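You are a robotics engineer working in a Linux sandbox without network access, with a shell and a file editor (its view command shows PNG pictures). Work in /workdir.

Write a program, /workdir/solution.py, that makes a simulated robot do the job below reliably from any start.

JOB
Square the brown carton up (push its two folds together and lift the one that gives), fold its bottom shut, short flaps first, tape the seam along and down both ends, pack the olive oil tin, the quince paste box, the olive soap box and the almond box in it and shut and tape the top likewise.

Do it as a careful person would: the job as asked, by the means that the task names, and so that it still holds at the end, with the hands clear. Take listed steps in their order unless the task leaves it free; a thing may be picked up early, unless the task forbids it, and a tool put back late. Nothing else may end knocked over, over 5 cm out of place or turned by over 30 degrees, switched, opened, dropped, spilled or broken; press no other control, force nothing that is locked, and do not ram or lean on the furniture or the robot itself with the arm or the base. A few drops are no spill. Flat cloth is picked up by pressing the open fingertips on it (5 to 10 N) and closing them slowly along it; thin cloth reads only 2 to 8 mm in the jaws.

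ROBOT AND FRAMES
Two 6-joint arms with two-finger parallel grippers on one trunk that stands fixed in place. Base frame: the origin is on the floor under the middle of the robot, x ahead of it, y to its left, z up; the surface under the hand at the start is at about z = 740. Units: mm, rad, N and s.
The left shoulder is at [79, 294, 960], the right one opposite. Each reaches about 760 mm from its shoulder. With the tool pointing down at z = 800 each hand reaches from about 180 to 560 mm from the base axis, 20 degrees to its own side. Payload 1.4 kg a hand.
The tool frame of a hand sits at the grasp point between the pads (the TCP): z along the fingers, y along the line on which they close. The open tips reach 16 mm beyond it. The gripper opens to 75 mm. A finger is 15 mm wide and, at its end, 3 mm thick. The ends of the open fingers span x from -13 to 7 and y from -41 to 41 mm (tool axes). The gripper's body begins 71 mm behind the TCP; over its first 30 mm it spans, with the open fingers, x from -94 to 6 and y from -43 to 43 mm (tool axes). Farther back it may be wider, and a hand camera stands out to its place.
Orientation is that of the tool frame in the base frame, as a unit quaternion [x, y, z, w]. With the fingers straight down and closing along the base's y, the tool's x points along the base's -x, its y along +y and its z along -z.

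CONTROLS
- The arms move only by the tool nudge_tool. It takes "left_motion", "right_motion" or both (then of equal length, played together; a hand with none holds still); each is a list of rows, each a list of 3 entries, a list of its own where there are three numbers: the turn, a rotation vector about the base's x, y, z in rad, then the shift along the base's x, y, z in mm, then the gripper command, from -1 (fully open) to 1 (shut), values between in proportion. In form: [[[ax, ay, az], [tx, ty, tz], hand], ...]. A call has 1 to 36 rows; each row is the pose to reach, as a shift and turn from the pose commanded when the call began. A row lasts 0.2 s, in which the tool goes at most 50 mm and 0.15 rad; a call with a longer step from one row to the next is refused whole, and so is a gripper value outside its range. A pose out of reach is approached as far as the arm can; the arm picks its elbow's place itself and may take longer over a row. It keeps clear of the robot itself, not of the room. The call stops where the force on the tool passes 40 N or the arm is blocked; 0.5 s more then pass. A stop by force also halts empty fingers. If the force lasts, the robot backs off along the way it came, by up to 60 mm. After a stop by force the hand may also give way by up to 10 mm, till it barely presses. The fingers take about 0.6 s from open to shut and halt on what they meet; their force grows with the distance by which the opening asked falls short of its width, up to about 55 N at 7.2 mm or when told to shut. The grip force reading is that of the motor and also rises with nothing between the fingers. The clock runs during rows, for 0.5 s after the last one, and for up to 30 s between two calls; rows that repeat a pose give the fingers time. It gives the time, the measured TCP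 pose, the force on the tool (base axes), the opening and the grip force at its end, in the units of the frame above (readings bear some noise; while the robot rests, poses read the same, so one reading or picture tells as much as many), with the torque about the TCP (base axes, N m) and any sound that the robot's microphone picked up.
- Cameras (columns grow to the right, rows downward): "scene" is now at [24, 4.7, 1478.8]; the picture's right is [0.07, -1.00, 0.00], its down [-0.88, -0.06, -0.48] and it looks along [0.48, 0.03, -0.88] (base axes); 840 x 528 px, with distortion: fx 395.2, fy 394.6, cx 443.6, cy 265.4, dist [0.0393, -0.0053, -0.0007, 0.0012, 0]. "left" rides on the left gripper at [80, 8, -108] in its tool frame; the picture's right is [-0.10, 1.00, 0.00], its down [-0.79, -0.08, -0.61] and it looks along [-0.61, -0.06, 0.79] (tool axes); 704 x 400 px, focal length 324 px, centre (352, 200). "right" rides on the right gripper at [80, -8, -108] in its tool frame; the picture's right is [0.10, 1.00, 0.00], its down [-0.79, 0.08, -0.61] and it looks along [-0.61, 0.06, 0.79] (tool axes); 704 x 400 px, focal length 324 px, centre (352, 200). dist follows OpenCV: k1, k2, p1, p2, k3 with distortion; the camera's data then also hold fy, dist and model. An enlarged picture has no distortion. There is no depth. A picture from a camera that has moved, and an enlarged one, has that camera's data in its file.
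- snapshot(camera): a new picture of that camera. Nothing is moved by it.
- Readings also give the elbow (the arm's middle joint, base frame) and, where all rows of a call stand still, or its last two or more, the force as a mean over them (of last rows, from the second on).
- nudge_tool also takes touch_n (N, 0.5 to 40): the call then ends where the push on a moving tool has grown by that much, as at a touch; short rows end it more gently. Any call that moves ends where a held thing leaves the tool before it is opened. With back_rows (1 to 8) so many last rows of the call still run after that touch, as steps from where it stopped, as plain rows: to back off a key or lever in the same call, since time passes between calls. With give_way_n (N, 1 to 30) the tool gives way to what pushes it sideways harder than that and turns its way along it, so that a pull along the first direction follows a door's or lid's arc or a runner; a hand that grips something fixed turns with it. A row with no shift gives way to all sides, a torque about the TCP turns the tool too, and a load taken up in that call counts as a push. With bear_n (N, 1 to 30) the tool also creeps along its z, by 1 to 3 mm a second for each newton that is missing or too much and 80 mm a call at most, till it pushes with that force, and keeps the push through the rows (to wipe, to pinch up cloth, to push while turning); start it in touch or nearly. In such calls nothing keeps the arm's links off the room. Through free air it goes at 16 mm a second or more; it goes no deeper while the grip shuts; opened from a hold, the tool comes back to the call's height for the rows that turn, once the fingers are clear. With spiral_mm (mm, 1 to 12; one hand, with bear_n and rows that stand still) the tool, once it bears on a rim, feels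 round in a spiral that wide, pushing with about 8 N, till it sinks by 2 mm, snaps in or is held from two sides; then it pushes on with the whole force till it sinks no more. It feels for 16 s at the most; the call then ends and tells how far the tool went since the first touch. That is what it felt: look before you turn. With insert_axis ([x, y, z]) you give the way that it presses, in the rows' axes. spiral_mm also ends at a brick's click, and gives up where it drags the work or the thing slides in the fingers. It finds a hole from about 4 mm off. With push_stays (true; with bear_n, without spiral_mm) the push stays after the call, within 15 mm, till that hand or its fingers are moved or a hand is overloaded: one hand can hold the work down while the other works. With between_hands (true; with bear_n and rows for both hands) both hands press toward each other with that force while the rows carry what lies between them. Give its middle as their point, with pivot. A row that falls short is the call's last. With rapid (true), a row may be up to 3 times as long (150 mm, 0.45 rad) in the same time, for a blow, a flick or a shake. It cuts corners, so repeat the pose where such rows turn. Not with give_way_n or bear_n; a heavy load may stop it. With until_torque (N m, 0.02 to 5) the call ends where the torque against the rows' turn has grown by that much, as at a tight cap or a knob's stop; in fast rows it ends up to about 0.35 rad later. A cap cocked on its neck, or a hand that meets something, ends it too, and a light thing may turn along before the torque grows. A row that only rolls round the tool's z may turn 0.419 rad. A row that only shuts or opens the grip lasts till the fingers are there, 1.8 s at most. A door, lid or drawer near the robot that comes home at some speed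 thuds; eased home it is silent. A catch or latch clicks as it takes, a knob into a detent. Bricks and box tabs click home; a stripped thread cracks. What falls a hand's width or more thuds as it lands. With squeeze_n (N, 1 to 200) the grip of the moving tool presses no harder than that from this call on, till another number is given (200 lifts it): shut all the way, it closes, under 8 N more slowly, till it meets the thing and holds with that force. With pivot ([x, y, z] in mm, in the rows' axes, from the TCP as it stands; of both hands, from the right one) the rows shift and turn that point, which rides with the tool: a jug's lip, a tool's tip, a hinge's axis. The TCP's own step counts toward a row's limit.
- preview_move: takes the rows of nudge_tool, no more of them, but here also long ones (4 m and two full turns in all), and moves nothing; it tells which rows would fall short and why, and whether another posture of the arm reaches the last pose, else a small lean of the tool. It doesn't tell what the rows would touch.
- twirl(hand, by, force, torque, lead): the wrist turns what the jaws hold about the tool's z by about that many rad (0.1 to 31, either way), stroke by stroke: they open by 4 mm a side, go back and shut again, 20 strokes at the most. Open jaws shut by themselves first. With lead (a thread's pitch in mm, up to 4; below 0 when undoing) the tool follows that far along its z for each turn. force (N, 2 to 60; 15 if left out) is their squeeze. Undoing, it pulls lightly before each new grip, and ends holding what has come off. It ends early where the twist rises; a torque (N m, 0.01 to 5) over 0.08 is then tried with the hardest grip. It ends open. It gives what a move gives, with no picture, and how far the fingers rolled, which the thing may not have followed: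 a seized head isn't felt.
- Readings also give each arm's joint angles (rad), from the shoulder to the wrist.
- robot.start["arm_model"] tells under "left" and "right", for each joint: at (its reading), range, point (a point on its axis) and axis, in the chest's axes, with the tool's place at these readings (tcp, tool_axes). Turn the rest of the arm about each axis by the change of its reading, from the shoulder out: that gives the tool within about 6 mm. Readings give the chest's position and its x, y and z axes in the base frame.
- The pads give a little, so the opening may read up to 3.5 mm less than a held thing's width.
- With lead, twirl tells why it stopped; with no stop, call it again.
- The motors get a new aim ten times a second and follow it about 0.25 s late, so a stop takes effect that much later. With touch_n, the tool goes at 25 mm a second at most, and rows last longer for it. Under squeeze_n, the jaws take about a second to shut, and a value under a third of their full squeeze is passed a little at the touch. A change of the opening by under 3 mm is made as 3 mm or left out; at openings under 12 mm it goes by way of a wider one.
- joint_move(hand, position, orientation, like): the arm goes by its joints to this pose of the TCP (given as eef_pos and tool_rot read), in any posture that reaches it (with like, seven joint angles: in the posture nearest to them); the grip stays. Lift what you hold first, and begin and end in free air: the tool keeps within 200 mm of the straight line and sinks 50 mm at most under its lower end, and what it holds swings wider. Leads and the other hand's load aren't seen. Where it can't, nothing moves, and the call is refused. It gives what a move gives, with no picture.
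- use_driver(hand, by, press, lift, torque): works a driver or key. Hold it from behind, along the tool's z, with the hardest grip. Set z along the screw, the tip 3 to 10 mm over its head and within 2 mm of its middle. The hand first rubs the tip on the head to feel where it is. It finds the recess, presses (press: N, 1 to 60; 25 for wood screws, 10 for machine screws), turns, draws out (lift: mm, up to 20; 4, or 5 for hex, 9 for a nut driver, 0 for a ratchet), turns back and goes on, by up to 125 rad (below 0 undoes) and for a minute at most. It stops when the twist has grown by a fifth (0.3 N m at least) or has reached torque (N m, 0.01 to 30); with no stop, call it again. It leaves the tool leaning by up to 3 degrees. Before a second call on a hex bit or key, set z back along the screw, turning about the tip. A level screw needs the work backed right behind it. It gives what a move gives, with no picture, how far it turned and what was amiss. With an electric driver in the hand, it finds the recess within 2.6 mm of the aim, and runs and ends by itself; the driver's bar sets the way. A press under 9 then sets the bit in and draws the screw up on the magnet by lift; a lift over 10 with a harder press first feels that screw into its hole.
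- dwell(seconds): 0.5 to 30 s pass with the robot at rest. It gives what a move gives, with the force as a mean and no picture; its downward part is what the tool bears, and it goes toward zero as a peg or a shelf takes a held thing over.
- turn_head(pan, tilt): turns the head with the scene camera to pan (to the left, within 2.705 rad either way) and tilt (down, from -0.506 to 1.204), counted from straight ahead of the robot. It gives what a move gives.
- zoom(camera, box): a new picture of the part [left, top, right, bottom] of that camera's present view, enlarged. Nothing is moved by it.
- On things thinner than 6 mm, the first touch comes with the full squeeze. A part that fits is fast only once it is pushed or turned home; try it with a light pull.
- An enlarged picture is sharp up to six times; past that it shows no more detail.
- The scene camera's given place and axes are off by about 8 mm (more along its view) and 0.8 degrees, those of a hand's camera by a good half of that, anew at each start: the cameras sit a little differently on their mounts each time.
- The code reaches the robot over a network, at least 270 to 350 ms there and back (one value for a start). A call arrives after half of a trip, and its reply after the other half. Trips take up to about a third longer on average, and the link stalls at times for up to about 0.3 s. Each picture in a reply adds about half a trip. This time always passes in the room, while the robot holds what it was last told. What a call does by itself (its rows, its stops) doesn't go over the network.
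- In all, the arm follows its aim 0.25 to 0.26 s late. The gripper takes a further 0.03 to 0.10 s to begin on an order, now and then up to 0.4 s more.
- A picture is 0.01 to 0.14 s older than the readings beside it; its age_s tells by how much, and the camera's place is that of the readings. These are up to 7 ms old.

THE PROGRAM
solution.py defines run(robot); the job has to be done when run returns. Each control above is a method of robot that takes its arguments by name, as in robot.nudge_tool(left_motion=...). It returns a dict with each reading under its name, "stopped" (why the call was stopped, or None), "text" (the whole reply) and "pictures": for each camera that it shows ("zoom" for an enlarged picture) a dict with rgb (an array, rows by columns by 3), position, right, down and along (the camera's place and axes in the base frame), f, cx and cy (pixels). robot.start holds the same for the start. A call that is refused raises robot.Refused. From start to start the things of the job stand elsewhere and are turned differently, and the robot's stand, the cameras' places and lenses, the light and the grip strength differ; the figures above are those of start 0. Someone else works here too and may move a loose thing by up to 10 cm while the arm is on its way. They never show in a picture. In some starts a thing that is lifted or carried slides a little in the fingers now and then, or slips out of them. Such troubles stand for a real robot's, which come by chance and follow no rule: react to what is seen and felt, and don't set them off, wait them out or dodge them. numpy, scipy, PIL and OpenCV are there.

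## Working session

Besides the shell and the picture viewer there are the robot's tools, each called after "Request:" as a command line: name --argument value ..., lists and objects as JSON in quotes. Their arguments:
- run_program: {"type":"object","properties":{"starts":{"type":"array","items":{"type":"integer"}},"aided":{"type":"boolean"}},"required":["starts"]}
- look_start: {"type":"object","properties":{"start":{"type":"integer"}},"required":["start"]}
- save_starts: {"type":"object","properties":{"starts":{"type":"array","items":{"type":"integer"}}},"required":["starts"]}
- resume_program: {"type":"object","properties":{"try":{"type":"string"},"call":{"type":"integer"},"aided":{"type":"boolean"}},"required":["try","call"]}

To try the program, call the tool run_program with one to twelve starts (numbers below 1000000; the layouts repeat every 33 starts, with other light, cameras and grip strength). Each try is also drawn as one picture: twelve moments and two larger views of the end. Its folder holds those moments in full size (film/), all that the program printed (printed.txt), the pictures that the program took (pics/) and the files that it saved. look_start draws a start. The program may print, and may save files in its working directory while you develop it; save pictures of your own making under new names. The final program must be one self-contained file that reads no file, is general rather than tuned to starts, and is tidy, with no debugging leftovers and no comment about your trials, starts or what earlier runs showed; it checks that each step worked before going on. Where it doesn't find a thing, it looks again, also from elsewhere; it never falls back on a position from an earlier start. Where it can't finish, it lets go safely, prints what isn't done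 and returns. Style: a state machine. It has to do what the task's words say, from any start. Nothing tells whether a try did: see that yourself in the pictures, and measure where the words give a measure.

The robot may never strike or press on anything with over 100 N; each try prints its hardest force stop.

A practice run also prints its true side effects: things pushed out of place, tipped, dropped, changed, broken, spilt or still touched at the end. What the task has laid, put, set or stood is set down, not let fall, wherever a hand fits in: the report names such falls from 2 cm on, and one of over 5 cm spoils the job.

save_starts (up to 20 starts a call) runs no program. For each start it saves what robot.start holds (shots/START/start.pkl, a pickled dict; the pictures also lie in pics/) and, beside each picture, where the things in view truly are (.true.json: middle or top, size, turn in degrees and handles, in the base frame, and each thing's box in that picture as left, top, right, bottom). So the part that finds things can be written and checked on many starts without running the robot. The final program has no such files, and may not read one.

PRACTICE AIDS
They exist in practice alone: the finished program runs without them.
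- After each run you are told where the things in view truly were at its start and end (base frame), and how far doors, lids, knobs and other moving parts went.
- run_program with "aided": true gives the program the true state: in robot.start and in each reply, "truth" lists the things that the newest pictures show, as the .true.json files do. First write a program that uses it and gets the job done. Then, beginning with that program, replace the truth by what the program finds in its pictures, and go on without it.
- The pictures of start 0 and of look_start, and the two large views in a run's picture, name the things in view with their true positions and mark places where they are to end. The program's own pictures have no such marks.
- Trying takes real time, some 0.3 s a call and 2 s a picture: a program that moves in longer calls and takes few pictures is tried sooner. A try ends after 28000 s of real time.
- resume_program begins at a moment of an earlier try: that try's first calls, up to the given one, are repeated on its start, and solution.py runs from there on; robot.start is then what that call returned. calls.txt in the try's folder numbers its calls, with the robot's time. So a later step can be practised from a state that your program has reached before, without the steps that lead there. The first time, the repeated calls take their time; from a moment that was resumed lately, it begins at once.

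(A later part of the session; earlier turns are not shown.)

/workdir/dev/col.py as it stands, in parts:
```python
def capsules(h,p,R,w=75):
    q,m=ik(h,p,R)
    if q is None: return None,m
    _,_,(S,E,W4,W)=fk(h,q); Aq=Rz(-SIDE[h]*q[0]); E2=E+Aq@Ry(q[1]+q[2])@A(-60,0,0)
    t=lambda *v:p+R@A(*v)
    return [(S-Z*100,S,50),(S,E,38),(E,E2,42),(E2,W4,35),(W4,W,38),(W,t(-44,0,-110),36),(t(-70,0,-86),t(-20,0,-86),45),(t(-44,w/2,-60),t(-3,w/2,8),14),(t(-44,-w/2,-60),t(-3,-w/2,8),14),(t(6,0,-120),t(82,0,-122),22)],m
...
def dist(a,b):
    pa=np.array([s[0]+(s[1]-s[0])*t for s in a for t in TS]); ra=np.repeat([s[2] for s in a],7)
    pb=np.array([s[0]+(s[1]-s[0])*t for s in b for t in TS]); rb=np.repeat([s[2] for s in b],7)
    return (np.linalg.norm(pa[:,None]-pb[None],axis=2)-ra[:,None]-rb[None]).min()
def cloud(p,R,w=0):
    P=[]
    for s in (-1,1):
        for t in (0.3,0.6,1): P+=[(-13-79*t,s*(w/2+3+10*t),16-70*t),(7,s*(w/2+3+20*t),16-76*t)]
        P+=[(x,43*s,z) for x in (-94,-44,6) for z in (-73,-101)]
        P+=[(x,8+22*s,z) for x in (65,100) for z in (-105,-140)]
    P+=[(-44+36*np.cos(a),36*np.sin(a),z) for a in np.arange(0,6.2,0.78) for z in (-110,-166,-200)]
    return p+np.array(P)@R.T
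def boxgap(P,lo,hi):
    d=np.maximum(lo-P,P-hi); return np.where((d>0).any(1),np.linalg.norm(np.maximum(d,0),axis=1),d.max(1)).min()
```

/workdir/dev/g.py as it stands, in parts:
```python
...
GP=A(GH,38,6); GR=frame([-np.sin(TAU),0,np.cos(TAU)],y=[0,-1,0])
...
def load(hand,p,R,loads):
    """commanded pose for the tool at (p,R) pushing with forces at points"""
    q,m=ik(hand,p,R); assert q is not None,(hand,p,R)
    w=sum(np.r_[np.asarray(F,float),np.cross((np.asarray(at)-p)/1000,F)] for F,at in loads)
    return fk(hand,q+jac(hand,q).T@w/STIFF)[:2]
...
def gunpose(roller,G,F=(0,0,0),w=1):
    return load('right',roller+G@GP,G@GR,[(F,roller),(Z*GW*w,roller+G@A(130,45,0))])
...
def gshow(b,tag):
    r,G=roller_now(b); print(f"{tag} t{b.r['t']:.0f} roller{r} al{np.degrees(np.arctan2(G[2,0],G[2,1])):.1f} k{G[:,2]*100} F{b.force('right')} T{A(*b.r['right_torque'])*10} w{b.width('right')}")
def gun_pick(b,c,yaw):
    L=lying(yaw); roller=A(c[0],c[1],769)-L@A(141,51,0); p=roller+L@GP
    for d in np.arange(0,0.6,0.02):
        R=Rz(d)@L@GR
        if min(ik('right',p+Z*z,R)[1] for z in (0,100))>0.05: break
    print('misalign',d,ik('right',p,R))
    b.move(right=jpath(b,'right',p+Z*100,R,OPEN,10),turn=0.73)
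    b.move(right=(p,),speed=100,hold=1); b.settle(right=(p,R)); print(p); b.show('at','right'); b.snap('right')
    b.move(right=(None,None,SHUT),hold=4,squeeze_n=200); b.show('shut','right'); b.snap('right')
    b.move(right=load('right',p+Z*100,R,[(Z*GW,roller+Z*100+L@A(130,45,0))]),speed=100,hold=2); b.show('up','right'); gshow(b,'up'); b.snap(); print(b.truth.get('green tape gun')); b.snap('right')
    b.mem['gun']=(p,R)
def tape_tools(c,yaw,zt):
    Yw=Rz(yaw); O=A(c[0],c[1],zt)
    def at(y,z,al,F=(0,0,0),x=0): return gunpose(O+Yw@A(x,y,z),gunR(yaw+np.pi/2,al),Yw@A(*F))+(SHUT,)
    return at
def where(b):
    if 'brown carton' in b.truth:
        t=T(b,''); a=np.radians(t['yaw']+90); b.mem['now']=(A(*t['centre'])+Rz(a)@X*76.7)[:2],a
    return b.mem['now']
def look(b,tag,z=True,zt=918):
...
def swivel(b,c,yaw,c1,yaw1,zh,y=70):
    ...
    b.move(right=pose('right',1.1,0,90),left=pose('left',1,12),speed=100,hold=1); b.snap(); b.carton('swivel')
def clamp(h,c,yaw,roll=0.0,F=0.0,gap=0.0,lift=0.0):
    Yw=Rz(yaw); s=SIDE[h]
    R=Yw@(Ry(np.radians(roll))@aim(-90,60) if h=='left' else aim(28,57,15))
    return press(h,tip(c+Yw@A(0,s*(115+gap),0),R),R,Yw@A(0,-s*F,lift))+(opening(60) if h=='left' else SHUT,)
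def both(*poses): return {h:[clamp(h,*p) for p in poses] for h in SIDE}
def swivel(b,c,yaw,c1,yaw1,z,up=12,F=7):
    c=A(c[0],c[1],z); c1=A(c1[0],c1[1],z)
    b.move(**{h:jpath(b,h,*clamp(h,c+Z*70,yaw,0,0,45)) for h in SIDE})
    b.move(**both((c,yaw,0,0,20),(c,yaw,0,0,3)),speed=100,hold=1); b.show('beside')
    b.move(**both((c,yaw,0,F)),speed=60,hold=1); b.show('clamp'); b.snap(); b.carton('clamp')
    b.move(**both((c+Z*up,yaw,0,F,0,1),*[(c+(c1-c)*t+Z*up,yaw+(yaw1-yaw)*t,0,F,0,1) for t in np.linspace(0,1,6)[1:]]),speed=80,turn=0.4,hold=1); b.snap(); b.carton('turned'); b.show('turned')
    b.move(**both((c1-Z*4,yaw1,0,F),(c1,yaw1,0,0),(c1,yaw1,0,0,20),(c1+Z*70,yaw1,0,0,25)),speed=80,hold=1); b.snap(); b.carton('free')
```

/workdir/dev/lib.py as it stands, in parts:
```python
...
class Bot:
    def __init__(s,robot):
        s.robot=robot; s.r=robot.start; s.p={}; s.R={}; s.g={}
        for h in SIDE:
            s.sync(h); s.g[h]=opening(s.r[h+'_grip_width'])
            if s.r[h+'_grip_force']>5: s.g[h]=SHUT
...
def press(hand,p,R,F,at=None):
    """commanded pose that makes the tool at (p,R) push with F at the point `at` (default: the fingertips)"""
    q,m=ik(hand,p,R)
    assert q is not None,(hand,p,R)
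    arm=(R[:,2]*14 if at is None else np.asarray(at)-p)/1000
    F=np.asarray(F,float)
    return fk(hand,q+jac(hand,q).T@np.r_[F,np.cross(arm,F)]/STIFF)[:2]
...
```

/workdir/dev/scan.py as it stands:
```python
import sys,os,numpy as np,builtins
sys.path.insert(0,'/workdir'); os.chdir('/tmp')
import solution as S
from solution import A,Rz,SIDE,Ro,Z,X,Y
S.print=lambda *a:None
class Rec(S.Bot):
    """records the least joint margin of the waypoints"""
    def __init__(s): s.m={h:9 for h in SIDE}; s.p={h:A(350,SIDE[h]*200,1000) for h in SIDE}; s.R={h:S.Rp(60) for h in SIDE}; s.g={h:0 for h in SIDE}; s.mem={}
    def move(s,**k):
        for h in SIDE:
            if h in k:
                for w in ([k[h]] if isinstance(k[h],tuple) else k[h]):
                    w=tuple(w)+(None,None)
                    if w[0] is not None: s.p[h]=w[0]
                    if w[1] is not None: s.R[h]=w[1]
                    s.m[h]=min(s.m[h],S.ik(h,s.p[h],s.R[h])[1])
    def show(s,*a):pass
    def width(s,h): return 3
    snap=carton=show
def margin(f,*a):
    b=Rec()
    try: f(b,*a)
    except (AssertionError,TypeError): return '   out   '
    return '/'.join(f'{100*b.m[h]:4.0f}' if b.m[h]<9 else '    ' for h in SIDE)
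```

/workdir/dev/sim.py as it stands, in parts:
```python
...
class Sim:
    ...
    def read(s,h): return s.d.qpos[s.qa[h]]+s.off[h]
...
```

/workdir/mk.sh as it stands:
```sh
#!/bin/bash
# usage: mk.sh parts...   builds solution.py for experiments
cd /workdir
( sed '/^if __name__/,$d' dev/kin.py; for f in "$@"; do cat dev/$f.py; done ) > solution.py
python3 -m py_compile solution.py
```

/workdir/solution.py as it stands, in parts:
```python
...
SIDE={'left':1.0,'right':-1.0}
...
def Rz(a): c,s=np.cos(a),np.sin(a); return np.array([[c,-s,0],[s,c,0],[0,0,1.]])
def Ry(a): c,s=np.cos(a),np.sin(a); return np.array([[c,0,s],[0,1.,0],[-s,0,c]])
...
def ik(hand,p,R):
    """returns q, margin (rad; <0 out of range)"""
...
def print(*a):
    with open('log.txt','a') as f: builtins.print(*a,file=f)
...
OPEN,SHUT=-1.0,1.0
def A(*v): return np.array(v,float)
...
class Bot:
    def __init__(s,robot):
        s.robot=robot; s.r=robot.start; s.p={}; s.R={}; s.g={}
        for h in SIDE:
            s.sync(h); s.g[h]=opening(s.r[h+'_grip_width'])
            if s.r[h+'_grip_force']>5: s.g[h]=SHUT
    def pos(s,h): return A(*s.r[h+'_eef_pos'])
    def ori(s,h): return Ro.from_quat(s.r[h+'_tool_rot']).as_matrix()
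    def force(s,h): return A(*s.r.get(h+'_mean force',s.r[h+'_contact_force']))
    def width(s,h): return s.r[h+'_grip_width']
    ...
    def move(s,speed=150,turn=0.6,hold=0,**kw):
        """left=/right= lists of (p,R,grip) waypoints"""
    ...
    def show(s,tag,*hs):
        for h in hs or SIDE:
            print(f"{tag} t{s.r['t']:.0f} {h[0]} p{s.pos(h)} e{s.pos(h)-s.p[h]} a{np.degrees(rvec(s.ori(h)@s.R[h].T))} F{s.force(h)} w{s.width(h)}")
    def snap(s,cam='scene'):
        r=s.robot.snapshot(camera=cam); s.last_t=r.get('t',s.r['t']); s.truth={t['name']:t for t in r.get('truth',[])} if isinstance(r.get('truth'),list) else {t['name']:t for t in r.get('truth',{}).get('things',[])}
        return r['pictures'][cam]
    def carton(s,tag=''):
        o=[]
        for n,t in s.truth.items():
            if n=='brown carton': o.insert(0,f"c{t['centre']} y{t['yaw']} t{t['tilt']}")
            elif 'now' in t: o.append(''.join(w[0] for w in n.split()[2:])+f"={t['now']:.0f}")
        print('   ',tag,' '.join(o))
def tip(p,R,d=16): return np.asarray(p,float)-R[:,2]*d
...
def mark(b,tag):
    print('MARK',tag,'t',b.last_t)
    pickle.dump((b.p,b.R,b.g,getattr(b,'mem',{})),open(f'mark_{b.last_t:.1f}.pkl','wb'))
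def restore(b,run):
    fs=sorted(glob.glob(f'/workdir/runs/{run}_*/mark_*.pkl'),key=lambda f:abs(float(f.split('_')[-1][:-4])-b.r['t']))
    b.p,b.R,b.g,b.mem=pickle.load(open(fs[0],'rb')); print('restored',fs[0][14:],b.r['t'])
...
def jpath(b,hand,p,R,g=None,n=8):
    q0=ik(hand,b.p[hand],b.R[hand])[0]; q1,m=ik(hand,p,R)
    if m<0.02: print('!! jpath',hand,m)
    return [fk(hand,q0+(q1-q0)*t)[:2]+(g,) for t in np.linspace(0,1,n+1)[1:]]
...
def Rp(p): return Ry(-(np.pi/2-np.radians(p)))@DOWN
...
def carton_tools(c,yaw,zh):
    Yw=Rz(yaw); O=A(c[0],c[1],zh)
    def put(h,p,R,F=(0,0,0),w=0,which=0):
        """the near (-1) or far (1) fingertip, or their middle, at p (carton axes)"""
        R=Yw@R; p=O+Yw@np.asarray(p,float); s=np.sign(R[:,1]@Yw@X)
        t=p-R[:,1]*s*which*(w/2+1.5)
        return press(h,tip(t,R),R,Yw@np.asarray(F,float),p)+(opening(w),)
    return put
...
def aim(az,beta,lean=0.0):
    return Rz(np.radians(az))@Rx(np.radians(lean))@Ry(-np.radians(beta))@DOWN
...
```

```bash
cd /workdir; cat > /tmp/q.py <<'E'
import sys; sys.path.insert(0,'/workdir/dev')
from scan import *
from solution import *
import builtins; print=builtins.print
exec(open('/workdir/dev/col.py').read())
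def best(c,yaw,phi,z,betas=range(45,136,5)):
    Yw=Rz(np.radians(yaw)); out=[]
    for be in betas:
        R=Yw@Ry(np.radians(phi))@aim(-90,be); p=tip(A(c[0],c[1],z)+Yw@A(0,115,0),R); q,m=ik('left',p,R)
        if q is None: continue
        P=cloud(p,R,60); gap=P[:,2].min()-740
        near=P[P[:,2]<875]; bx=near[:,0].min()-175 if len(near) else 99
        if gap>15 and bx>10: out.append((int(m*100),be))
    return max(out) if out else None
for yaw in (5,25,45):
  for c in [(450,-60),(480,-80)]:
    print(yaw,c)
    for z in (803,855,890):
        print('  ',z,[best(c,yaw,phi,z) for phi in range(-180,181,30)])
E
time python3 /tmp/q.py
```

```text
5 (450, -60)
   803 [(5, 135), (9, 135), (-25, 135), None, (18, 45), (71, 45), (85, 45), (55, 50), (14, 65), None, (15, 135), (11, 135), (5, 135)]
   855 [(5, 135), (9, 135), (9, 120), (-10, 100), (42, 45), (76, 45), (85, 45), (48, 55), (14, 70), (11, 85), (28, 125), (11, 135), (5, 135)]
   890 [(5, 135), (9, 135), (1, 120), (-1, 100), (45, 45), (82, 45), (85, 45), (45, 55), (20, 90), (16, 90), (28, 125), (11, 135), (5, 135)]
5 (480, -80)
   803 [(1, 135), (4, 135), None, None, (30, 45), (87, 45), (85, 45), (48, 55), (-6, 65), None, (25, 135), (8, 135), (1, 135)]
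   855 [(1, 135), (4, 135), (3, 120), (0, 100), (51, 45), (92, 45), (85, 45), (48, 55), (22, 90), (20, 90), (26, 130), (8, 135), (1, 135)]
   890 [(1, 135), (4, 135), (-3, 120), (8, 100), (60, 45), (97, 45), (85, 45), (41, 60), (23, 90), (23, 90), (26, 130), (8, 135), (1, 135)]
25 (450, -60)
   803 [(-50, 135), (-58, 135), (-50, 135), None, (24, 45), (58, 45), (83, 45), (68, 45), (32, 45), None, (-9, 135), (-29, 130), (-50, 135)]
   855 [(-50, 135), (-58, 135), (-24, 105), (-18, 125), (45, 45), (63, 45), (90, 45), (68, 45), (38, 75), (6, 60), (4, 130), (-28, 125), (-50, 135)]
   890 [(-50, 135), (-55, 90), (-17, 100), (-8, 125), (47, 45), (69, 45), (97, 45), (68, 45), (40, 75), (9, 65), (7, 120), (-28, 125), (-50, 135)]
25 (480, -80)
   803 [(-52, 135), (-63, 135), (-60, 135), None, (34, 45), (73, 45), (100, 45), (69, 45), (32, 65), None, (2, 135), (-29, 130), (-52, 135)]
   855 [(-52, 135), (-63, 135), (-15, 100), (-6, 125), (55, 45), (78, 45), (107, 45), (69, 45), (43, 75), (13, 65), (6, 125), (-29, 130), (-52, 135)]
   890 [(-52, 135), (-50, 85), (-14, 100), (2, 125), (61, 45), (83, 45), (111, 45), (69, 45), (43, 75), (18, 65), (7, 120), (-29, 130), (-52, 135)]
45 (450, -60)
   803 [(-102, 135), (-83, 130), (-51, 135), None, None, (69, 45), (69, 45), (75, 45), (53, 50), None, None, (-77, 135), (-102, 135)]
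   855 [(-102, 135), (-59, 105), (-20, 120), (-40, 135), (63, 50), (74, 45), (76, 45), (80, 45), (59, 55), (-7, 45), (-26, 130), (-54, 100), (-102, 135)]
   890 [(-102, 135), (-57, 100), (-14, 115), (-28, 135), (63, 50), (80, 45), (83, 45), (86, 45), (59, 55), (1, 45), (-9, 115), (-54, 100), (-102, 135)]
45 (480, -80)
   803 [(-101, 135), (-82, 130), (-48, 135), None, (61, 45), (83, 45), (85, 45), (91, 45), (56, 55), None, None, (-69, 130), (-101, 135)]
   855 [(-101, 135), (-56, 95), (-13, 115), (-26, 135), (68, 50), (88, 45), (91, 45), (95, 45), (61, 55), (4, 45), (-10, 115), (-54, 100), (-101, 135)]
   890 [(-101, 135), (-55, 90), (-9, 110), (-15, 135), (69, 55), (94, 45), (98, 45), (95, 45), (67, 60), (12, 45), (-7, 110), (-54, 100), (-101, 135)]
real	0m0.907s
user	0m1.047s
sys	0m0.048s
```

```bash
cd /workdir; cat >> dev/g.py <<'E'
def holdtop(c,yaw,zt):
    put=carton_tools(c,yaw,zt-1.5)
    def hold(y,Fy=0,F=13,z=4): return put('left',A(0,y,z),aim(-90,45),(0,-Fy,-F),75)
    def side(y=-20,Fy=0,F=13,z=4,x=15,az=-155,be=55): return put('left',A(x,y,z),aim(az,be),(0,-Fy,-F),0)
    return hold,side
def tape_start(b,c,yaw,zt,dx=4):
    hold,side=holdtop(c,yaw,zt); at0=tape_tools(c,yaw,zt)
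    def at(y,z,al,F=(0,0,0)): return at0(y,z,al,F,x=dx)
    b.move(right=jpath(b,'right',*at(-175,40,80),12),turn=0.5,hold=2); gshow(b,'swung')
    b.move(right=at(-150,-55,88),hold=2); look(b,'before',0,zt); mark(b,'gun')
    b.move(right=at(-128,-66,88),speed=60)
    b.move(right=at(-126,-66,88,(0,6,0)),left=hold(75,6),speed=60,hold=1); look(b,'wall',0,zt)
    b.move(right=at(-126,-22,88,(0,6,2.5)),speed=50,hold=1)
    b.move(right=[at(-126,-8,86,(0,3,2.5)),at(-126,8,84,(0,2,2))],left=hold(75,3),speed=50,hold=1); look(b,'edge',0,zt)
    b.move(right=[at(-118,13,82,(0,1,0)),at(-112,12,80,(0,1,-8))],speed=60,hold=1); look(b,'over',0,zt)
    b.move(right=at(-50,12,74,(0,2,-8)),speed=50,hold=1); look(b,'top',0,zt); mark(b,'top')
def tape_end(b,c,yaw,zt,dx=2):
    hold,side=holdtop(c,yaw,zt); at0=tape_tools(c,yaw,zt)
    def at(y,z,al,F=(0,0,0)): return at0(y,z,al,F,x=dx)
    b.move(right=at(-50,12,74,(0,2,-11)),left=[hold(75,0,0),hold(100,0,0,40),side(70,0,0,45,90,-140,60),side(30,0,0,45,90,-150,60)],speed=120,hold=1)
    b.move(right=[at(10,12,60,(0,2,-11)),at(70,12,46,(0,2,-11))],speed=50,hold=1); look(b,'top',1,zt)
    b.move(left=[side(-20,0,0,35,40),side(-20,0,0,10),side()],speed=100,hold=1); look(b,'side',1,zt); mark(b,'side')
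    b.move(right=at(95,14,40,(0,2,-7)),speed=50,hold=1); look(b,'top',0,zt)
    b.move(right=[at(106,14,38,(0,2,-5)),at(120,8,36,(0,2,-3))],speed=50,hold=1); look(b,'edge',0,zt)
    b.move(right=[at(130,-15,36,(0,0,-2)),at(129,-20,36,(0,-5,-2))],left=[side(),side(Fy=-3)],speed=50,hold=1); look(b,'wall',0,zt)
    b.move(right=at(129,-70,36,(0,-5,-2)),speed=50,hold=1); look(b,'down',0,zt); mark(b,'down')
    for al in (48,56,64):
        b.move(right=at(129,-70,al,(0,-5,0)),speed=50,hold=1); look(b,'cut',0,zt)
    b.move(right=at(150,-65,64),left=side(),speed=50,hold=1); look(b,'off',0,zt)
    b.move(left=[side(F=0),side(10,0,0,50,90)],speed=100,hold=1)
    b.move(right=[at(165,40,70),at(100,100,80),at(-100,100,85)],speed=120,hold=1); look(b,'away',1,zt); mark(b,'taped')
def gun_back(b):
    p,R=b.mem['gun']; G=R@GR.T; r=p-G@GP
    b.move(right=jpath(b,'right',*gunpose(r+Z*100,G),SHUT,12),turn=0.5,hold=1); b.show('over','right')
    b.move(right=[gunpose(r+Z*10,G),gunpose(r-Z*6,G,w=0)],speed=80,hold=1); b.show('down','right')
    b.move(right=[(None,None,OPEN)]*4+[(p+Z*110,R)],speed=100,hold=1); b.snap(); print(b.truth.get('green tape gun'))
def tumble(b,c,yaw,c1,yaw1,rho,F=7):
    """a quarter turn about the long axis"""
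    z0,zup,z1={0:(866,900,818),90:(818,850,793)}[rho]
    def pose(t,z,F=0,gap=0,lift=0):
        a=yaw+(yaw1-yaw)*t; m=A(*(c+(c1-c)*t),z)+Rz(a)@Ry(np.radians(rho+90*t))@A(0,0,-8)
        return (m,a,-45+90*t,F,gap,lift)
    b.move(**{h:jpath(b,h,*clamp(h,*pose(0,z0+70,0,45))) for h in SIDE})
    b.move(**both(pose(0,z0,0,20),pose(0,z0,0,3)),speed=100,hold=1); b.show('beside')
    b.move(**both(pose(0,z0,F)),speed=60,hold=1); b.show('clamp'); b.snap(); b.carton('clamp')
    b.move(**both(*[pose(t,zup,F,0,1) for t in np.linspace(0,1,7)]),speed=80,turn=0.5,hold=1); b.snap(); b.carton('turned'); b.show('turned')
    b.move(**both(pose(1,z1-4,F),pose(1,z1),pose(1,z1,0,20),pose(1,z1+60,0,30)),speed=80,hold=1); b.snap(); b.carton('free')
E
cat > dev/e2.py <<'E'
def run(robot):
    b=Bot(robot); restore(b,'058'); b.snap(); c,yaw=where(b)
    hold,side=holdtop(c,yaw,918)
    b.move(right=jpath(b,'right',A(420,-260,1020),Rp(50))); b.move(left=[hold(70,0,0,4),hold(70,0,0,70),hold(160,0,0,70)],speed=100); b.snap(); c,yaw=where(b)
    swivel(b,c,yaw,A(445,-75),np.radians(54),885); c,yaw=where(b); mark(b,'swivel')
    hold,side=holdtop(c,yaw,918)
    b.move(left=[hold(150,0,0,75),hold(75,0,0,75),hold(75,0,0,45),hold(75,0,6,8),hold(75)],speed=100,hold=1)
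    b.move(right=jpath(b,'right',A(380,-330,1050),Rp(60)))
    gun_pick(b,A(520,-512),np.radians(15)); b.snap(); c,yaw=where(b)
    tape_start(b,c,yaw,918); tape_end(b,c,yaw,918)
    b.move(left=jpath(b,'left',A(400,200,1000),Rp(50)))
    gun_back(b); b.move(right=jpath(b,'right',A(420,-300,1000),Rp(55))); b.snap(); mark(b,'back'); c,yaw=where(b)
    tumble(b,c,yaw,A(470,-75),np.radians(35),0); mark(b,'side')
    tumble(b,A(470,-75),np.radians(35),A(470,-75),np.radians(15),90); mark(b,'up')
E
./mk.sh head lib x g e2
cat > dev/dry.py <<'E'
"""dry run of solution.py with a perfect fake robot: reports reach trouble and arm distances"""
import sys,pickle,os,numpy as np,json
sys.path.insert(0,'/workdir')
from scipy.spatial.transform import Rotation as Ro
os.chdir('/tmp')
import solution as S, builtins
from solution import *
print=builtins.print
exec(open('/workdir/dev/col.py').read())
S.print=lambda *a: builtins.print(*a) if a and str(a[0]).startswith(('!!','MARK')) else None
class Fake:
    class Refused(Exception): pass
    def __init__(s,p,R,truth):
        s.p=dict(p); s.R=dict(R); s.truth=truth; s.t=0; s.start=s.reply()
    def reply(s):
        r={'t':s.t,'stopped':None,'text':'','truth':s.truth,'pictures':{c:None for c in('scene','left','right')}}
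        for h in s.p: r.update({h+'_eef_pos':s.p[h],h+'_tool_rot':Ro.from_matrix(s.R[h]).as_quat(),h+'_grip_width':20,h+'_grip_force':0,h+'_contact_force':[0,0,0],h+'_torque':[0,0,0]})
        return r
    def snapshot(s,**k): return s.reply()
    def dwell(s,**k): return s.reply()
    def zoom(s,**k): return s.reply()
    def nudge_tool(s,**k):
        p0,R0=dict(s.p),dict(s.R); n=max(len(k.get(h+'_motion',[])) for h in s.p); s.t+=n*0.2+0.9; d=999; m={h:9 for h in s.p}
        for i in range(n):
            for h in s.p:
                if h+'_motion' in k: w=k[h+'_motion'][i]; s.p[h]=p0[h]+w[1]; s.R[h]=Ro.from_rotvec(w[0]).as_matrix()@R0[h]
            cs={h:capsules(h,s.p[h],s.R[h],30) for h in s.p}
            for h in cs: m[h]=min(m[h],cs[h][1])
            if all(c[0] for c in cs.values()): d=min(d,dist(cs['left'][0],cs['right'][0]))
        if d<50 or min(m.values())<0.15:
            f=sys._getframe(2); print(f.f_code.co_name,f.f_lineno,'dist',int(d),{h:round(float(v),2) for h,v in m.items()})
        return s.reply()
p,R,g,_=pickle.load(open('/workdir/runs/'+sys.argv[1],'rb'))
truth=[]
want=[(A(447,-45),np.radians(5))]
def sw(b,c,yaw,c1,yaw1,*a,_s=S.swivel): _s(b,c,yaw,c1,yaw1,*a); want.append((c1,yaw1))
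S.swivel=sw; S.where=lambda b: want[-1]; S.look=lambda *a:None; S.mark=lambda b,t:print('MARK',t,round(b.r['t'])); S.restore=lambda *a:None
f=Fake(p,R,truth); S.run(f); print('t',f.t)
E
ls runs/058_start24/*.pkl; python3 dev/dry.py 058_start24/$(ls runs/058_start24 | grep pkl | tail -1)
```

```text
runs/058_start24/mark_166.3.pkl
runs/058_start24/mark_172.8.pkl
swivel 462 dist 131 {'left': 0.5, 'right': 0.14}Traceback (most recent call last):
  File "/workdir/dev/dry.py", line 38, in <module>
    f=Fake(p,R,truth); S.run(f); print('t',f.t)
                       ~~~~~^^^
  File "/workdir/solution.py", line 515, in run
    swivel(b,c,yaw,A(445,-75),np.radians(54),885); c,yaw=where(b); mark(b,'swivel')
    ~~~~~~^^^^^^^^^^^^^^^^^^^^^^^^^^^^^^^^^^^^^^^
  File "/workdir/dev/dry.py", line 36, in sw
    def sw(b,c,yaw,c1,yaw1,*a,_s=S.swivel): _s(b,c,yaw,c1,yaw1,*a); want.append((c1,yaw1))
                                            ~~^^^^^^^^^^^^^^^^^^^^
  File "/workdir/solution.py", line 463, in swivel
    b.move(**both((c1-Z*4,yaw1,0,F),(c1,yaw1,0,0),(c1,yaw1,0,0,20),(c1+Z*70,yaw1,0,0,25)),speed=80,hold=1); b.snap(); b.carton('free')
             ~~~~^^^^^^^^^^^^^^^^^^^^^^^^^^^^^^^^^^^^^^^^^^^^^^^^^^^^^^^^^^^^^^^^^^^^^^^^
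  File "/workdir/solution.py", line 456, in both
    def both(*poses): return {h:[clamp(h,*p) for p in poses] for h in SIDE}
                                 ~~~~~^^^^^^
  File "/workdir/solution.py", line 455, in clamp
    return press(h,tip(c+Yw@A(0,s*(115+gap),0),R),R,Yw@A(0,-s*F,lift))+(opening(60) if h=='left' else SHUT,)
           ~~~~~^^^^^^^^^^^^^^^^^^^^^^^^^^^^^^^^^^^^^^^^^^^^^^^^^^^^^^
  File "/workdir/solution.py", line 176, in press
    assert q is not None,(hand,p,R)
           ^^^^^^^^^^^^^
AssertionError: ('right', array([ 558.6, -170.9,  963.4]), array([[-0.3, -1. , -0. ],
       [-0.5,  0.1,  0.9],
       [-0.8,  0.3, -0.5]]))
```

```bash
cd /workdir; python3 - <<'E'
import re
s=open('dev/g.py').read()
s=s.replace("def clamp(h,c,yaw,roll=0.0,F=0.0,gap=0.0,lift=0.0):","def clamp(h,c,yaw,roll=0.0,F=0.0,gap=0.0,lift=0.0,back=0.0):")
s=s.replace("return press(h,tip(c+Yw@A(0,s*(115+gap),0),R),R,","return press(h,tip(c+Yw@A(0,s*(115+gap),0)+Z*back*(0.5 if h=='left' else 0.2),R,16+back*(0.3 if h=='left' else 1)),R,")
s=s.replace("*clamp(h,c+Z*70,yaw,0,0,45))","*clamp(h,c,yaw,0,0,30,0,90))").replace("(c1+Z*70,yaw1,0,0,25))","(c1,yaw1,0,0,20,0,110))")
s=s.replace("def pose(t,z,F=0,gap=0,lift=0):","def pose(t,z,F=0,gap=0,lift=0,back=0):").replace("F,gap,lift)\n","F,gap,lift,back)\n")
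s=s.replace("pose(0,z0+70,0,45)","pose(0,z0,0,25,0,110)").replace("pose(1,z1+60,0,30)","pose(1,z1,0,25,0,110)")
open('dev/g.py','w').write(s)
E
./mk.sh head lib x g e2; python3 dev/dry.py 058_start24/mark_172.8.pkl
```

```text
swivel 462 dist 131 {'left': 0.5, 'right': 0.14}Traceback (most recent call last):
  File "/workdir/dev/dry.py", line 38, in <module>
    f=Fake(p,R,truth); S.run(f); print('t',f.t)
                       ~~~~~^^^
  File "/workdir/solution.py", line 515, in run
    swivel(b,c,yaw,A(445,-75),np.radians(54),885); c,yaw=where(b); mark(b,'swivel')
    ~~~~~~^^^^^^^^^^^^^^^^^^^^^^^^^^^^^^^^^^^^^^^
  File "/workdir/dev/dry.py", line 36, in sw
    def sw(b,c,yaw,c1,yaw1,*a,_s=S.swivel): _s(b,c,yaw,c1,yaw1,*a); want.append((c1,yaw1))
                                            ~~^^^^^^^^^^^^^^^^^^^^
  File "/workdir/solution.py", line 463, in swivel
    b.move(**both((c1-Z*4,yaw1,0,F),(c1,yaw1,0,0),(c1,yaw1,0,0,20),(c1,yaw1,0,0,20,0,110)),speed=80,hold=1); b.snap(); b.carton('free')
             ~~~~^^^^^^^^^^^^^^^^^^^^^^^^^^^^^^^^^^^^^^^^^^^^^^^^^^^^^^^^^^^^^^^^^^^^^^^^^
  File "/workdir/solution.py", line 456, in both
    def both(*poses): return {h:[clamp(h,*p) for p in poses] for h in SIDE}
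                                 ~~~~~^^^^^^
  File "/workdir/solution.py", line 455, in clamp
    return press(h,tip(c+Yw@A(0,s*(115+gap),0)+Z*back*(0.5 if h=='left' else 0.2),R,16+back*(0.3 if h=='left' else 1)),R,Yw@A(0,-s*F,lift))+(opening(60) if h=='left' else SHUT,)
           ~~~~~^^^^^^^^^^^^^^^^^^^^^^^^^^^^^^^^^^^^^^^^^^^^^^^^^^^^^^^^^^^^^^^^^^^^^^^^^^^^^^^^^^^^^^^^^^^^^^^^^^^^^^^^^^^^^^^^^^^^^^^^^^^
  File "/workdir/solution.py", line 176, in press
    assert q is not None,(hand,p,R)
           ^^^^^^^^^^^^^
AssertionError: ('right', array([ 557.1, -261.5,  973.3]), array([[-0.3, -1. , -0. ],
       [-0.5,  0.1,  0.9],
       [-0.8,  0.3, -0.5]]))
```

```bash
cd /workdir; cat > /tmp/q.py <<'E'
import sys; sys.path.insert(0,'/workdir/dev')
from scan import *
from solution import *
import builtins; print=builtins.print
exec(open('/workdir/dev/col.py').read())
cases=[((445,-75),54,885),((445,-75),54,812),((460,-60),5,885),((470,-75),35,900),((470,-75),15,800)]
out=[]
for az in range(0,61,6):
  for be in range(35,76,5):
    for lean in range(-15,46,10):
        Rl=aim(az,be,lean); P=cloud(tip(A(0,-115,0),Rl),Rl,0)
        gap=boxgap(P,A(-130,-115,-130),A(130,115,130))
        if gap<10: continue
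        ms=[]
        for c,yaw,z in cases:
            Yw=Rz(np.radians(yaw)); R=Yw@Rl; m=9
            for d in (A(0,-115,0),A(0,-140,60)):
                p=tip(A(c[0],c[1],z)+Yw@d,R); m=min(m,ik('right',p,R)[1])
            if m>0:
                p=tip(A(c[0],c[1],z)+Yw@A(0,-115,0),R); m=min(m,ik('right',*press('right',p,R,Yw@A(0,7,0)))[1])
            ms.append(int(m*100))
        out.append((min(ms),az,be,lean,int(gap),int(P[:,2].min()),ms,Rl[:,2].round(2)))
out.sort(key=lambda o:-o[0])
for o in out[:25]: print(o)
Rl=aim(28,57,15); print(Rl[:,2],boxgap(cloud(tip(A(0,-115,0),Rl),Rl,0),A(-130,-115,-130),A(130,115,130)))
E
python3 /tmp/q.py
```

```text
(-85, 42, 70, 25, 10, -53, [-85, -73, 49, -15, 32], array([ 0.6,  0.7, -0.3]))
(-88, 48, 75, 15, 11, -66, [-88, -77, 44, -2, 26], array([ 0.6,  0.8, -0.2]))
(-89, 42, 65, 25, 10, -41, [-89, -75, 51, -13, 36], array([ 0.6,  0.7, -0.4]))
(-97, 36, 60, 35, 10, -29, [-97, -83, 50, -24, 37], array([ 0.5,  0.7, -0.4]))
(-99, 42, 75, 35, 10, -61, [-99, -90, 43, -8, 24], array([ 0.6,  0.8, -0.2]))
(-104, 42, 70, 35, 10, -51, [-104, -94, 42, -24, 26], array([ 0.6,  0.8, -0.3]))
(-104, 48, 75, 25, 12, -65, [-104, -95, 39, -26, 21], array([ 0.6,  0.8, -0.2]))
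(-105, 36, 55, 35, 10, -18, [-105, -90, 51, -39, 41], array([ 0.5,  0.8, -0.5]))
(-106, 48, 70, 25, 12, -53, [-106, -95, 40, -33, 26], array([ 0.5,  0.8, -0.3]))
(-107, 54, 75, 15, 11, -66, [-107, -98, 34, -37, 19], array([ 0.5,  0.8, -0.2]))
(-108, 48, 65, 25, 10, -41, [-108, -96, 43, -41, 31], array([ 0.5,  0.8, -0.4]))
(-110, 30, 55, 45, 10, -18, [-110, -97, 47, -39, 35], array([ 0.5,  0.8, -0.4]))
(-110, 36, 65, 45, 10, -37, [-110, -100, 42, -31, 27], array([ 0.6,  0.8, -0.3]))
(-110, 42, 65, 35, 11, -40, [-110, -99, 42, -38, 29], array([ 0.5,  0.8, -0.3]))
(-112, 42, 75, 45, 10, -56, [-112, -107, 38, -30, 20], array([ 0.6,  0.8, -0.2]))
(-113, 36, 50, 35, 10, -7, [-113, -97, 53, -54, 45], array([ 0.4,  0.8, -0.5]))
(-116, 42, 60, 35, 12, -29, [-116, -103, 43, -51, 33], array([ 0.5,  0.8, -0.4]))
(-118, 48, 75, 35, 12, -61, [-118, -111, 33, -46, 17], array([ 0.5,  0.8, -0.2]))
(-119, 36, 60, 45, 11, -28, [-119, -108, 41, -49, 29], array([ 0.5,  0.8, -0.3]))
(-120, 30, 50, 45, 11, -9, [-120, -107, 47, -56, 38], array([ 0.4,  0.8, -0.5]))
(-120, 42, 70, 45, 11, -47, [-120, -113, 35, -47, 20], array([ 0.5,  0.8, -0.2]))
(-122, 42, 55, 35, 11, -18, [-122, -108, 45, -63, 38], array([ 0.4,  0.8, -0.5]))
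(-122, 54, 75, 25, 14, -65, [-122, -114, 29, -56, 16], array([ 0.5,  0.8, -0.2]))
(-123, 48, 70, 35, 13, -51, [-123, -114, 33, -55, 21], array([ 0.5,  0.8, -0.3]))
(-124, 24, 40, 45, 10, 2, [-124, -110, 52, -67, 46], array([ 0.4,  0.8, -0.5]))
[ 0.7  0.5 -0.5] 3.414782551218579
```

```bash
cd /workdir; sed -i 's/if gap<10: continue/if gap<0.5 or boxgap(P[np.linalg.norm(P-A(0,-115,0),axis=1)>70],A(-130,-115,-130),A(130,115,130))<10: continue/; s/range(0,61,6)/range(0,61,3)/; s/range(-15,46,10)/range(-30,31,10)/' /tmp/q.py; python3 /tmp/q.py | cut -c1-120 | sed -n '1,14p;26p'
```

```text
(0, 27, 70, 20, 3, -54, [0, 24, 52, 31, 58], array([ 0.8,  0.5, -0.3]))
(-2, 33, 75, 10, 5, -66, [-2, 15, 47, 24, 46], array([ 0.8,  0.6, -0.2]))
(-5, 21, 65, 30, 2, -41, [-5, 27, 57, 35, 60], array([ 0.8,  0.5, -0.4]))
(-5, 24, 70, 30, 3, -52, [-5, 22, 52, 28, 56], array([ 0.8,  0.5, -0.3]))
(-6, 30, 75, 20, 4, -66, [-6, 12, 48, 23, 44], array([ 0.8,  0.6, -0.2]))
(-9, 27, 75, 30, 3, -63, [-9, 11, 48, 22, 39], array([ 0.8,  0.6, -0.2]))
(-10, 27, 65, 20, 4, -41, [-10, 16, 60, 36, 60], array([ 0.7,  0.5, -0.4]))
(-16, 30, 70, 20, 4, -54, [-16, -3, 55, 28, 53], array([ 0.8,  0.6, -0.3]))
(-21, 27, 60, 20, 4, -29, [-21, -1, 69, 42, 62], array([ 0.7,  0.6, -0.5]))
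(-22, 21, 60, 30, 3, -29, [-22, -4, 66, 39, 60], array([ 0.7,  0.5, -0.4]))
(-22, 24, 65, 30, 3, -41, [-22, -5, 60, 32, 55], array([ 0.7,  0.6, -0.4]))
(-22, 36, 75, 10, 6, -66, [-22, -7, 50, 20, 47], array([ 0.8,  0.6, -0.2]))
(-23, 36, 70, 10, 5, -54, [-23, -6, 57, 27, 51], array([ 0.7,  0.6, -0.3]))
(-24, 18, 55, 30, 3, -17, [-24, -5, 72, 46, 65], array([ 0.7,  0.5, -0.5]))
[ 0.7  0.5 -0.5] 3.414782551218579
```

```bash
cd /workdir; python3 - <<'E'
s=open('dev/g.py').read()
s=s.replace("tip(c+Yw@A(0,s*(115+gap),0)+Z*back*(0.5 if h=='left' else 0.2),R,16+back*(0.3 if h=='left' else 1))","tip(c+Yw@(A(0,s*(115+gap),0)+back*(A(0,0.2,0.7) if h=='left' else A(-1,0,0.4))),R)")
s=s.replace("aim(28,57,15)","aim(27,62,17)").replace("(c1,yaw1,0,0,20),(c1,yaw1,0,0,20,0,110)","(c1,yaw1,0,0,14,0,10),(c1,yaw1,0,0,20,0,110)").replace("pose(0,z0,0,20),","pose(0,z0,0,16,0,15),").replace("x=15,az=-155","x=20,az=-155")
open('dev/g.py','w').write(s)
E
sed -i 's/A(445,-75),np.radians(54)/A(432,-62),np.radians(52)/' dev/e2.py
./mk.sh head lib x g e2; python3 dev/dry.py 058_start24/mark_172.8.pkl
```

```text
swivel 463 dist 136 {'left': 0.46, 'right': 0.08}
MARK swivel 22
run 517 dist 204 {'left': 0.71, 'right': 0.08}
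run 518 dist 227 {'left': 0.97, 'right': 0.11}
gun_pick 421 dist 278 {'left': 0.97, 'right': 0.05}
gun_pick 422 dist 325 {'left': 0.97, 'right': 0.05}
gun_pick 423 dist 325 {'left': 0.97, 'right': 0.05}
gun_pick 424 dist 325 {'left': 0.97, 'right': 0.05}Traceback (most recent call last):
  File "/workdir/dev/dry.py", line 38, in <module>
    f=Fake(p,R,truth); S.run(f); print('t',f.t)
                       ~~~~~^^^
  File "/workdir/solution.py", line 519, in run
    gun_pick(b,A(520,-512),np.radians(15)); b.snap(); c,yaw=where(b)
    ~~~~~~~~^^^^^^^^^^^^^^^^^^^^^^^^^^^^^^
  File "/workdir/solution.py", line 425, in gun_pick
    b.mem['gun']=(p,R)
    ^^^^^
AttributeError: 'Bot' object has no attribute 'mem'
```

```bash
cd /workdir; sed -i "s/s.robot=robot; s.r=robot.start; s.p={}/s.mem={}; s.robot=robot; s.r=robot.start; s.p={}/" dev/lib.py; ./mk.sh head lib x g e2; python3 dev/dry.py 058_start24/mark_172.8.pkl
```

```text
swivel 463 dist 136 {'left': 0.46, 'right': 0.08}
MARK swivel 22
run 517 dist 204 {'left': 0.71, 'right': 0.08}
run 518 dist 227 {'left': 0.97, 'right': 0.11}
gun_pick 421 dist 278 {'left': 0.97, 'right': 0.05}
gun_pick 422 dist 325 {'left': 0.97, 'right': 0.05}
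gun_pick 423 dist 325 {'left': 0.97, 'right': 0.05}
gun_pick 424 dist 325 {'left': 0.97, 'right': 0.05}
tape_start 472 dist 291 {'left': 0.97, 'right': 0.1}
MARK gun 56
MARK top 70
tape_end 483 dist 36 {'left': 0.51, 'right': 1.07}
MARK side 82
tape_end 487 dist 36 {'left': 0.55, 'right': 0.83}
tape_end 488 dist 40 {'left': 0.49, 'right': 0.68}
MARK down 91
MARK taped 107
gun_back 497 dist 475 {'left': 0.9, 'right': 0.05}
gun_back 498 dist 478 {'left': 0.9, 'right': 0.05}
gun_back 499 dist 478 {'left': 0.9, 'right': 0.05}
run 522 dist 410 {'left': 0.9, 'right': 0.14}
MARK back 135
tumble 506 dist 248 {'left': 0.52, 'right': 0.14}
MARK side 154
MARK up 172
t 172.3
```

```bash
cd /workdir; sed -i 's/def side(y=-20,Fy=0,F=13,z=4,x=20,az=-155,be=55)/def side(y=-15,Fy=0,F=13,z=4,x=25,az=-163,be=60)/; s/side(30,0,0,45,90,-150,60)/side(10,0,0,45,85,-160,62)/; s/side(-20,0,0,35,40),side(-20,0,0,10)/side(-15,0,0,35,40),side(-15,0,0,10)/' dev/g.py; ./mk.sh head lib x g e2; sed -i 's/d<50/d<62/' dev/dry.py; python3 dev/dry.py 058_start24/mark_172.8.pkl | grep tape_
```

```text
tape_start 472 dist 291 {'left': 0.97, 'right': 0.1}
tape_end 483 dist 36 {'left': 0.03, 'right': 1.07}
tape_end 484 dist 83 {'left': 0.03, 'right': 0.79}
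tape_end 485 dist 79 {'left': 0.04, 'right': 0.79}
tape_end 486 dist 46 {'left': 0.29, 'right': 0.79}
tape_end 487 dist 32 {'left': 0.29, 'right': 0.83}
tape_end 488 dist 33 {'left': 0.23, 'right': 0.68}
tape_end 492 dist 50 {'left': 0.24, 'right': 0.71}Traceback (most recent call last):
  File "/workdir/dev/dry.py", line 38, in <module>
    f=Fake(p,R,truth); S.run(f); print('t',f.t)
                       ~~~~~^^^
  File "/workdir/solution.py", line 520, in run
    tape_start(b,c,yaw,918); tape_end(b,c,yaw,918)
                             ~~~~~~~~^^^^^^^^^^^^^
  File "/workdir/solution.py", line 493, in tape_end
    b.move(left=[side(F=0),side(10,0,0,50,90)],speed=100,hold=1)
                           ~~~~^^^^^^^^^^^^^^
  File "/workdir/solution.py", line 467, in side
    def side(y=-15,Fy=0,F=13,z=4,x=25,az=-163,be=60): return put('left',A(x,y,z),aim(az,be),(0,-Fy,-F),0)
                                                             ~~~^^^^^^^^^^^^^^^^^^^^^^^^^^^^^^^^^^^^^^^^^
  File "/workdir/solution.py", line 304, in put
    return press(h,tip(t,R),R,Yw@np.asarray(F,float),p)+(opening(w),)
           ~~~~~^^^^^^^^^^^^^^^^^^^^^^^^^^^^^^^^^^^^^^^
  File "/workdir/solution.py", line 176, in press
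    assert q is not None,(hand,p,R)
           ^^^^^^^^^^^^^
AssertionError: ('left', array([484.5,  28. , 974.5]), array([[ 0.2,  0.9, -0.3],
       [ 0.5, -0.4, -0.8],
       [-0.9,  0. , -0.5]]))
```

```bash
cd /workdir; cat > /tmp/q.py <<'E'
import sys; sys.path.insert(0,'/workdir/dev')
from scan import *
from solution import *
import builtins; print=builtins.print
exec(open('/workdir/dev/col.py').read())
N='base upper elbow fore w4 wrist body f1 f2 cam'.split()
def pair(a,b): return min((int(dist([x],[y])),N[i],N[j]) for i,x in enumerate(a) for j,y in enumerate(b))
for c,yaw in [((432,-62),52),((432,-75),52),((420,-75),54),((425,-90),52)]:
  yaw=np.radians(yaw); at=tape_tools(c,yaw,918); put=carton_tools(c,yaw,916.5)
  R=[capsules('right',*at(*k)[:2],22)[0] for k in [(95,14,40,(0,2,-7)),(120,8,36,(0,2,-3)),(129,-20,36,(0,-5,-2)),(129,-70,60,(0,-5,0))]]
  print(c,round(np.degrees(yaw)),int(100*ik('right',*clamp('right',A(*c,897),yaw,0,7)[:2])[1]))
  for x,y,az,be in [(20,-20,-155,55),(20,-20,-145,55),(20,-20,-135,55),(20,-20,-145,45),(20,-20,-145,65),(20,-50,-145,55),(30,20,-145,55)]:
    L,m=capsules('left',*put('left',A(x,y,4),aim(az,be),(0,0,-13))[:2],0)
    print('  ',(x,y,az,be),round(m,2),[pair(L,r) for r in R])
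E
python3 /tmp/q.py
```

```text
(432, -62) 52 37
   (20, -20, -155, 55) 0.55 [(62, 'elbow', 'f1'), (38, 'elbow', 'f2'), (60, 'upper', 'body'), (72, 'fore', 'f2')]
   (20, -20, -145, 55) 0.84 [(63, 'elbow', 'body'), (59, 'elbow', 'body'), (62, 'upper', 'body'), (61, 'fore', 'f2')]
   (20, -20, -135, 55) 0.93 [(52, 'fore', 'f2'), (54, 'fore', 'f2'), (66, 'upper', 'body'), (45, 'fore', 'f2')]
   (20, -20, -145, 45) 0.6 [(50, 'elbow', 'body'), (39, 'elbow', 'f2'), (50, 'upper', 'body'), (58, 'fore', 'f2')]
   (20, -20, -145, 65) 0.7 [(64, 'fore', 'f2'), (66, 'fore', 'f2'), (72, 'upper', 'body'), (65, 'fore', 'f2')]
   (20, -50, -145, 55) 0.75 [(58, 'elbow', 'body'), (35, 'elbow', 'f2'), (55, 'upper', 'body'), (60, 'fore', 'f2')]
   (30, 20, -145, 55) 0.82 [(69, 'fore', 'f2'), (69, 'elbow', 'body'), (79, 'upper', 'body'), (65, 'w4', 'f2')]
(432, -75) 52 37
   (20, -20, -155, 55) 0.56 [(65, 'elbow', 'f1'), (42, 'elbow', 'f2'), (67, 'upper', 'body'), (72, 'fore', 'f2')]
   (20, -20, -145, 55) 0.84 [(65, 'fore', 'f2'), (64, 'elbow', 'body'), (69, 'upper', 'body'), (61, 'fore', 'f2')]
   (20, -20, -135, 55) 0.95 [(52, 'fore', 'f2'), (54, 'fore', 'f2'), (70, 'fore', 'f2'), (45, 'fore', 'f2')]
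   (20, -20, -145, 45) 0.59 [(56, 'elbow', 'body'), (41, 'elbow', 'f2'), (56, 'upper', 'body'), (57, 'fore', 'f2')]
   (20, -20, -145, 65) 0.71 [(65, 'fore', 'f2'), (67, 'fore', 'f2'), (79, 'upper', 'body'), (66, 'fore', 'f2')]
   (20, -50, -145, 55) 0.75 [(61, 'fore', 'f2'), (38, 'elbow', 'f2'), (62, 'upper', 'body'), (60, 'fore', 'f2')]
   (30, 20, -145, 55) 0.83 [(69, 'fore', 'f2'), (69, 'fore', 'f2'), (86, 'upper', 'body'), (65, 'w4', 'f2')]
(420, -75) 54 35
   (20, -20, -155, 55) 0.68 [(82, 'fore', 'f2'), (61, 'elbow', 'f2'), (83, 'upper', 'body'), (78, 'fore', 'f2')]
   (20, -20, -145, 55) 0.87 [(73, 'fore', 'f2'), (76, 'fore', 'f2'), (86, 'upper', 'body'), (64, 'fore', 'f2')]
   (20, -20, -135, 55) 0.98 [(57, 'fore', 'f2'), (62, 'fore', 'f2'), (76, 'fore', 'f2'), (47, 'w4', 'f2')]
   (20, -20, -145, 45) 0.67 [(71, 'elbow', 'body'), (59, 'elbow', 'f2'), (73, 'upper', 'body'), (64, 'fore', 'f2')]
   (20, -20, -145, 65) 0.73 [(73, 'fore', 'f2'), (75, 'fore', 'f2'), (89, 'fore', 'f2'), (70, 'fore', 'f2')]
   (20, -50, -145, 55) 0.84 [(74, 'fore', 'f2'), (56, 'elbow', 'f2'), (78, 'upper', 'body'), (66, 'fore', 'f2')]
   (30, 20, -145, 55) 0.86 [(74, 'fore', 'f2'), (77, 'fore', 'f2'), (93, 'fore', 'f2'), (66, 'w4', 'f2')]
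(425, -90) 52 34
   (20, -20, -155, 55) 0.59 [(72, 'fore', 'f2'), (50, 'elbow', 'f2'), (77, 'upper', 'body'), (74, 'fore', 'f2')]
   (20, -20, -145, 55) 0.86 [(66, 'fore', 'f2'), (68, 'fore', 'f2'), (79, 'upper', 'body'), (63, 'fore', 'f2')]
   (20, -20, -135, 55) 0.97 [(53, 'fore', 'f2'), (56, 'fore', 'f2'), (72, 'fore', 'f2'), (47, 'fore', 'f2')]
   (20, -20, -145, 45) 0.6 [(63, 'fore', 'f2'), (47, 'elbow', 'f2'), (66, 'elbow', 'body'), (59, 'fore', 'f2')]
   (20, -20, -145, 65) 0.73 [(68, 'fore', 'f2'), (70, 'fore', 'f2'), (86, 'fore', 'f2'), (69, 'fore', 'f2')]
   (20, -50, -145, 55) 0.77 [(64, 'fore', 'f2'), (46, 'elbow', 'f2'), (72, 'upper', 'body'), (62, 'fore', 'f2')]
   (30, 20, -145, 55) 0.85 [(70, 'fore', 'f2'), (72, 'fore', 'f2'), (90, 'fore', 'f2'), (66, 'w4', 'f2')]
```

```bash
cd /workdir; sed -i 's/def side(y=-15,Fy=0,F=13,z=4,x=25,az=-163,be=60)/def side(y=10,Fy=0,F=13,z=4,x=24,az=-146,be=60)/; s/side(10,0,0,45,85,-160,62)/side(30,0,0,45,100,-148,62)/; s/side(-15,0,0,35,40),side(-15,0,0,10)/side(10,0,0,35,40),side(10,0,0,10)/' dev/g.py; sed -i 's/A(432,-62),np.radians(52)/A(428,-72),np.radians(53)/' dev/e2.py; ./mk.sh head lib x g e2;  python3 dev/dry.py 058_start24/mark_172.8.pkl | grep -v gun_
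```

```text
run 514 dist 55 {'left': 0.81, 'right': 0.86}
!! reach right -0.01 [ 469.3 -255.4  936.2]
swivel 463 dist 137 {'left': 0.49, 'right': -0.01}
MARK swivel 22
run 517 dist 204 {'left': 0.73, 'right': -0.01}
run 518 dist 226 {'left': 1.0, 'right': 0.03}
tape_start 472 dist 288 {'left': 1.0, 'right': 0.1}
MARK gun 56
MARK top 70
tape_end 483 dist 36 {'left': 0.5, 'right': 1.02}
MARK side 82
MARK down 91
tape_end 492 dist 58 {'left': 0.76, 'right': 0.66}
tape_end 493 dist 59 {'left': 0.56, 'right': 0.69}
MARK taped 107
run 522 dist 410 {'left': 0.9, 'right': 0.14}
MARK back 134
tumble 506 dist 234 {'left': 0.58, 'right': 0.05}
tumble 507 dist 205 {'left': 0.55, 'right': 0.13}
MARK side 154
MARK up 172
t 172.29999999999998
```

```bash
cd /workdir; cat > /tmp/q.py <<'E'
import sys; sys.path.insert(0,'/workdir/dev')
from scan import *
from solution import *
import builtins; print=builtins.print
np.set_printoptions(precision=2)
exec(open('/workdir/dev/col.py').read())
N='base upper elbow fore w4 wrist body f1 f2 cam'.split()
def pair(a,b): return min((int(dist([x],[y])),N[i],N[j]) for i,x in enumerate(a) for j,y in enumerate(b))
c=A(428,-72); yaw=np.radians(53); at=tape_tools(c,yaw,918); hold,side=holdtop(c,yaw,918)
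R=capsules('right',*at(-50,12,74,(0,2,-11))[:2],22)[0]
for w in [hold(75),hold(75,0,0),hold(100,0,0,40),side(70,0,0,45,90,-140,60),side(30,0,0,45,100,-148,62)]: print(pair(capsules('left',*w[:2],30)[0],R))
for k in [(0,0,0,0,0),(0,7,0,0,0),(0,0,14,0,10),(0,0,20,0,110),(0,0,20,0,50)]: print(ik('right',*clamp('right',A(*c,885),yaw,*k)[:2]))
E
python3 /tmp/q.py
```

```text
(89, 'body', 'f1')
(40, 'body', 'f1')
(65, 'body', 'f1')
(113, 'body', 'f1')
(106, 'body', 'f1')
(array([ 0.03,  0.85,  1.19,  1.  ,  0.47, -1.13]), np.float64(0.4331440910268819))
(array([ 0.07,  0.85,  1.2 ,  1.11,  0.41, -1.1 ]), np.float64(0.37416154854871986))
(array([-0.  ,  0.89,  1.09,  1.13,  0.47, -1.2 ]), np.float64(0.4104486868602426))
(array([-0.2 ,  0.77,  1.16,  1.55,  0.5 , -1.62]), np.float64(-0.012650451957145759))
(array([-0.08,  0.85,  1.11,  1.31,  0.47, -1.37]), np.float64(0.22966195445378013))
```

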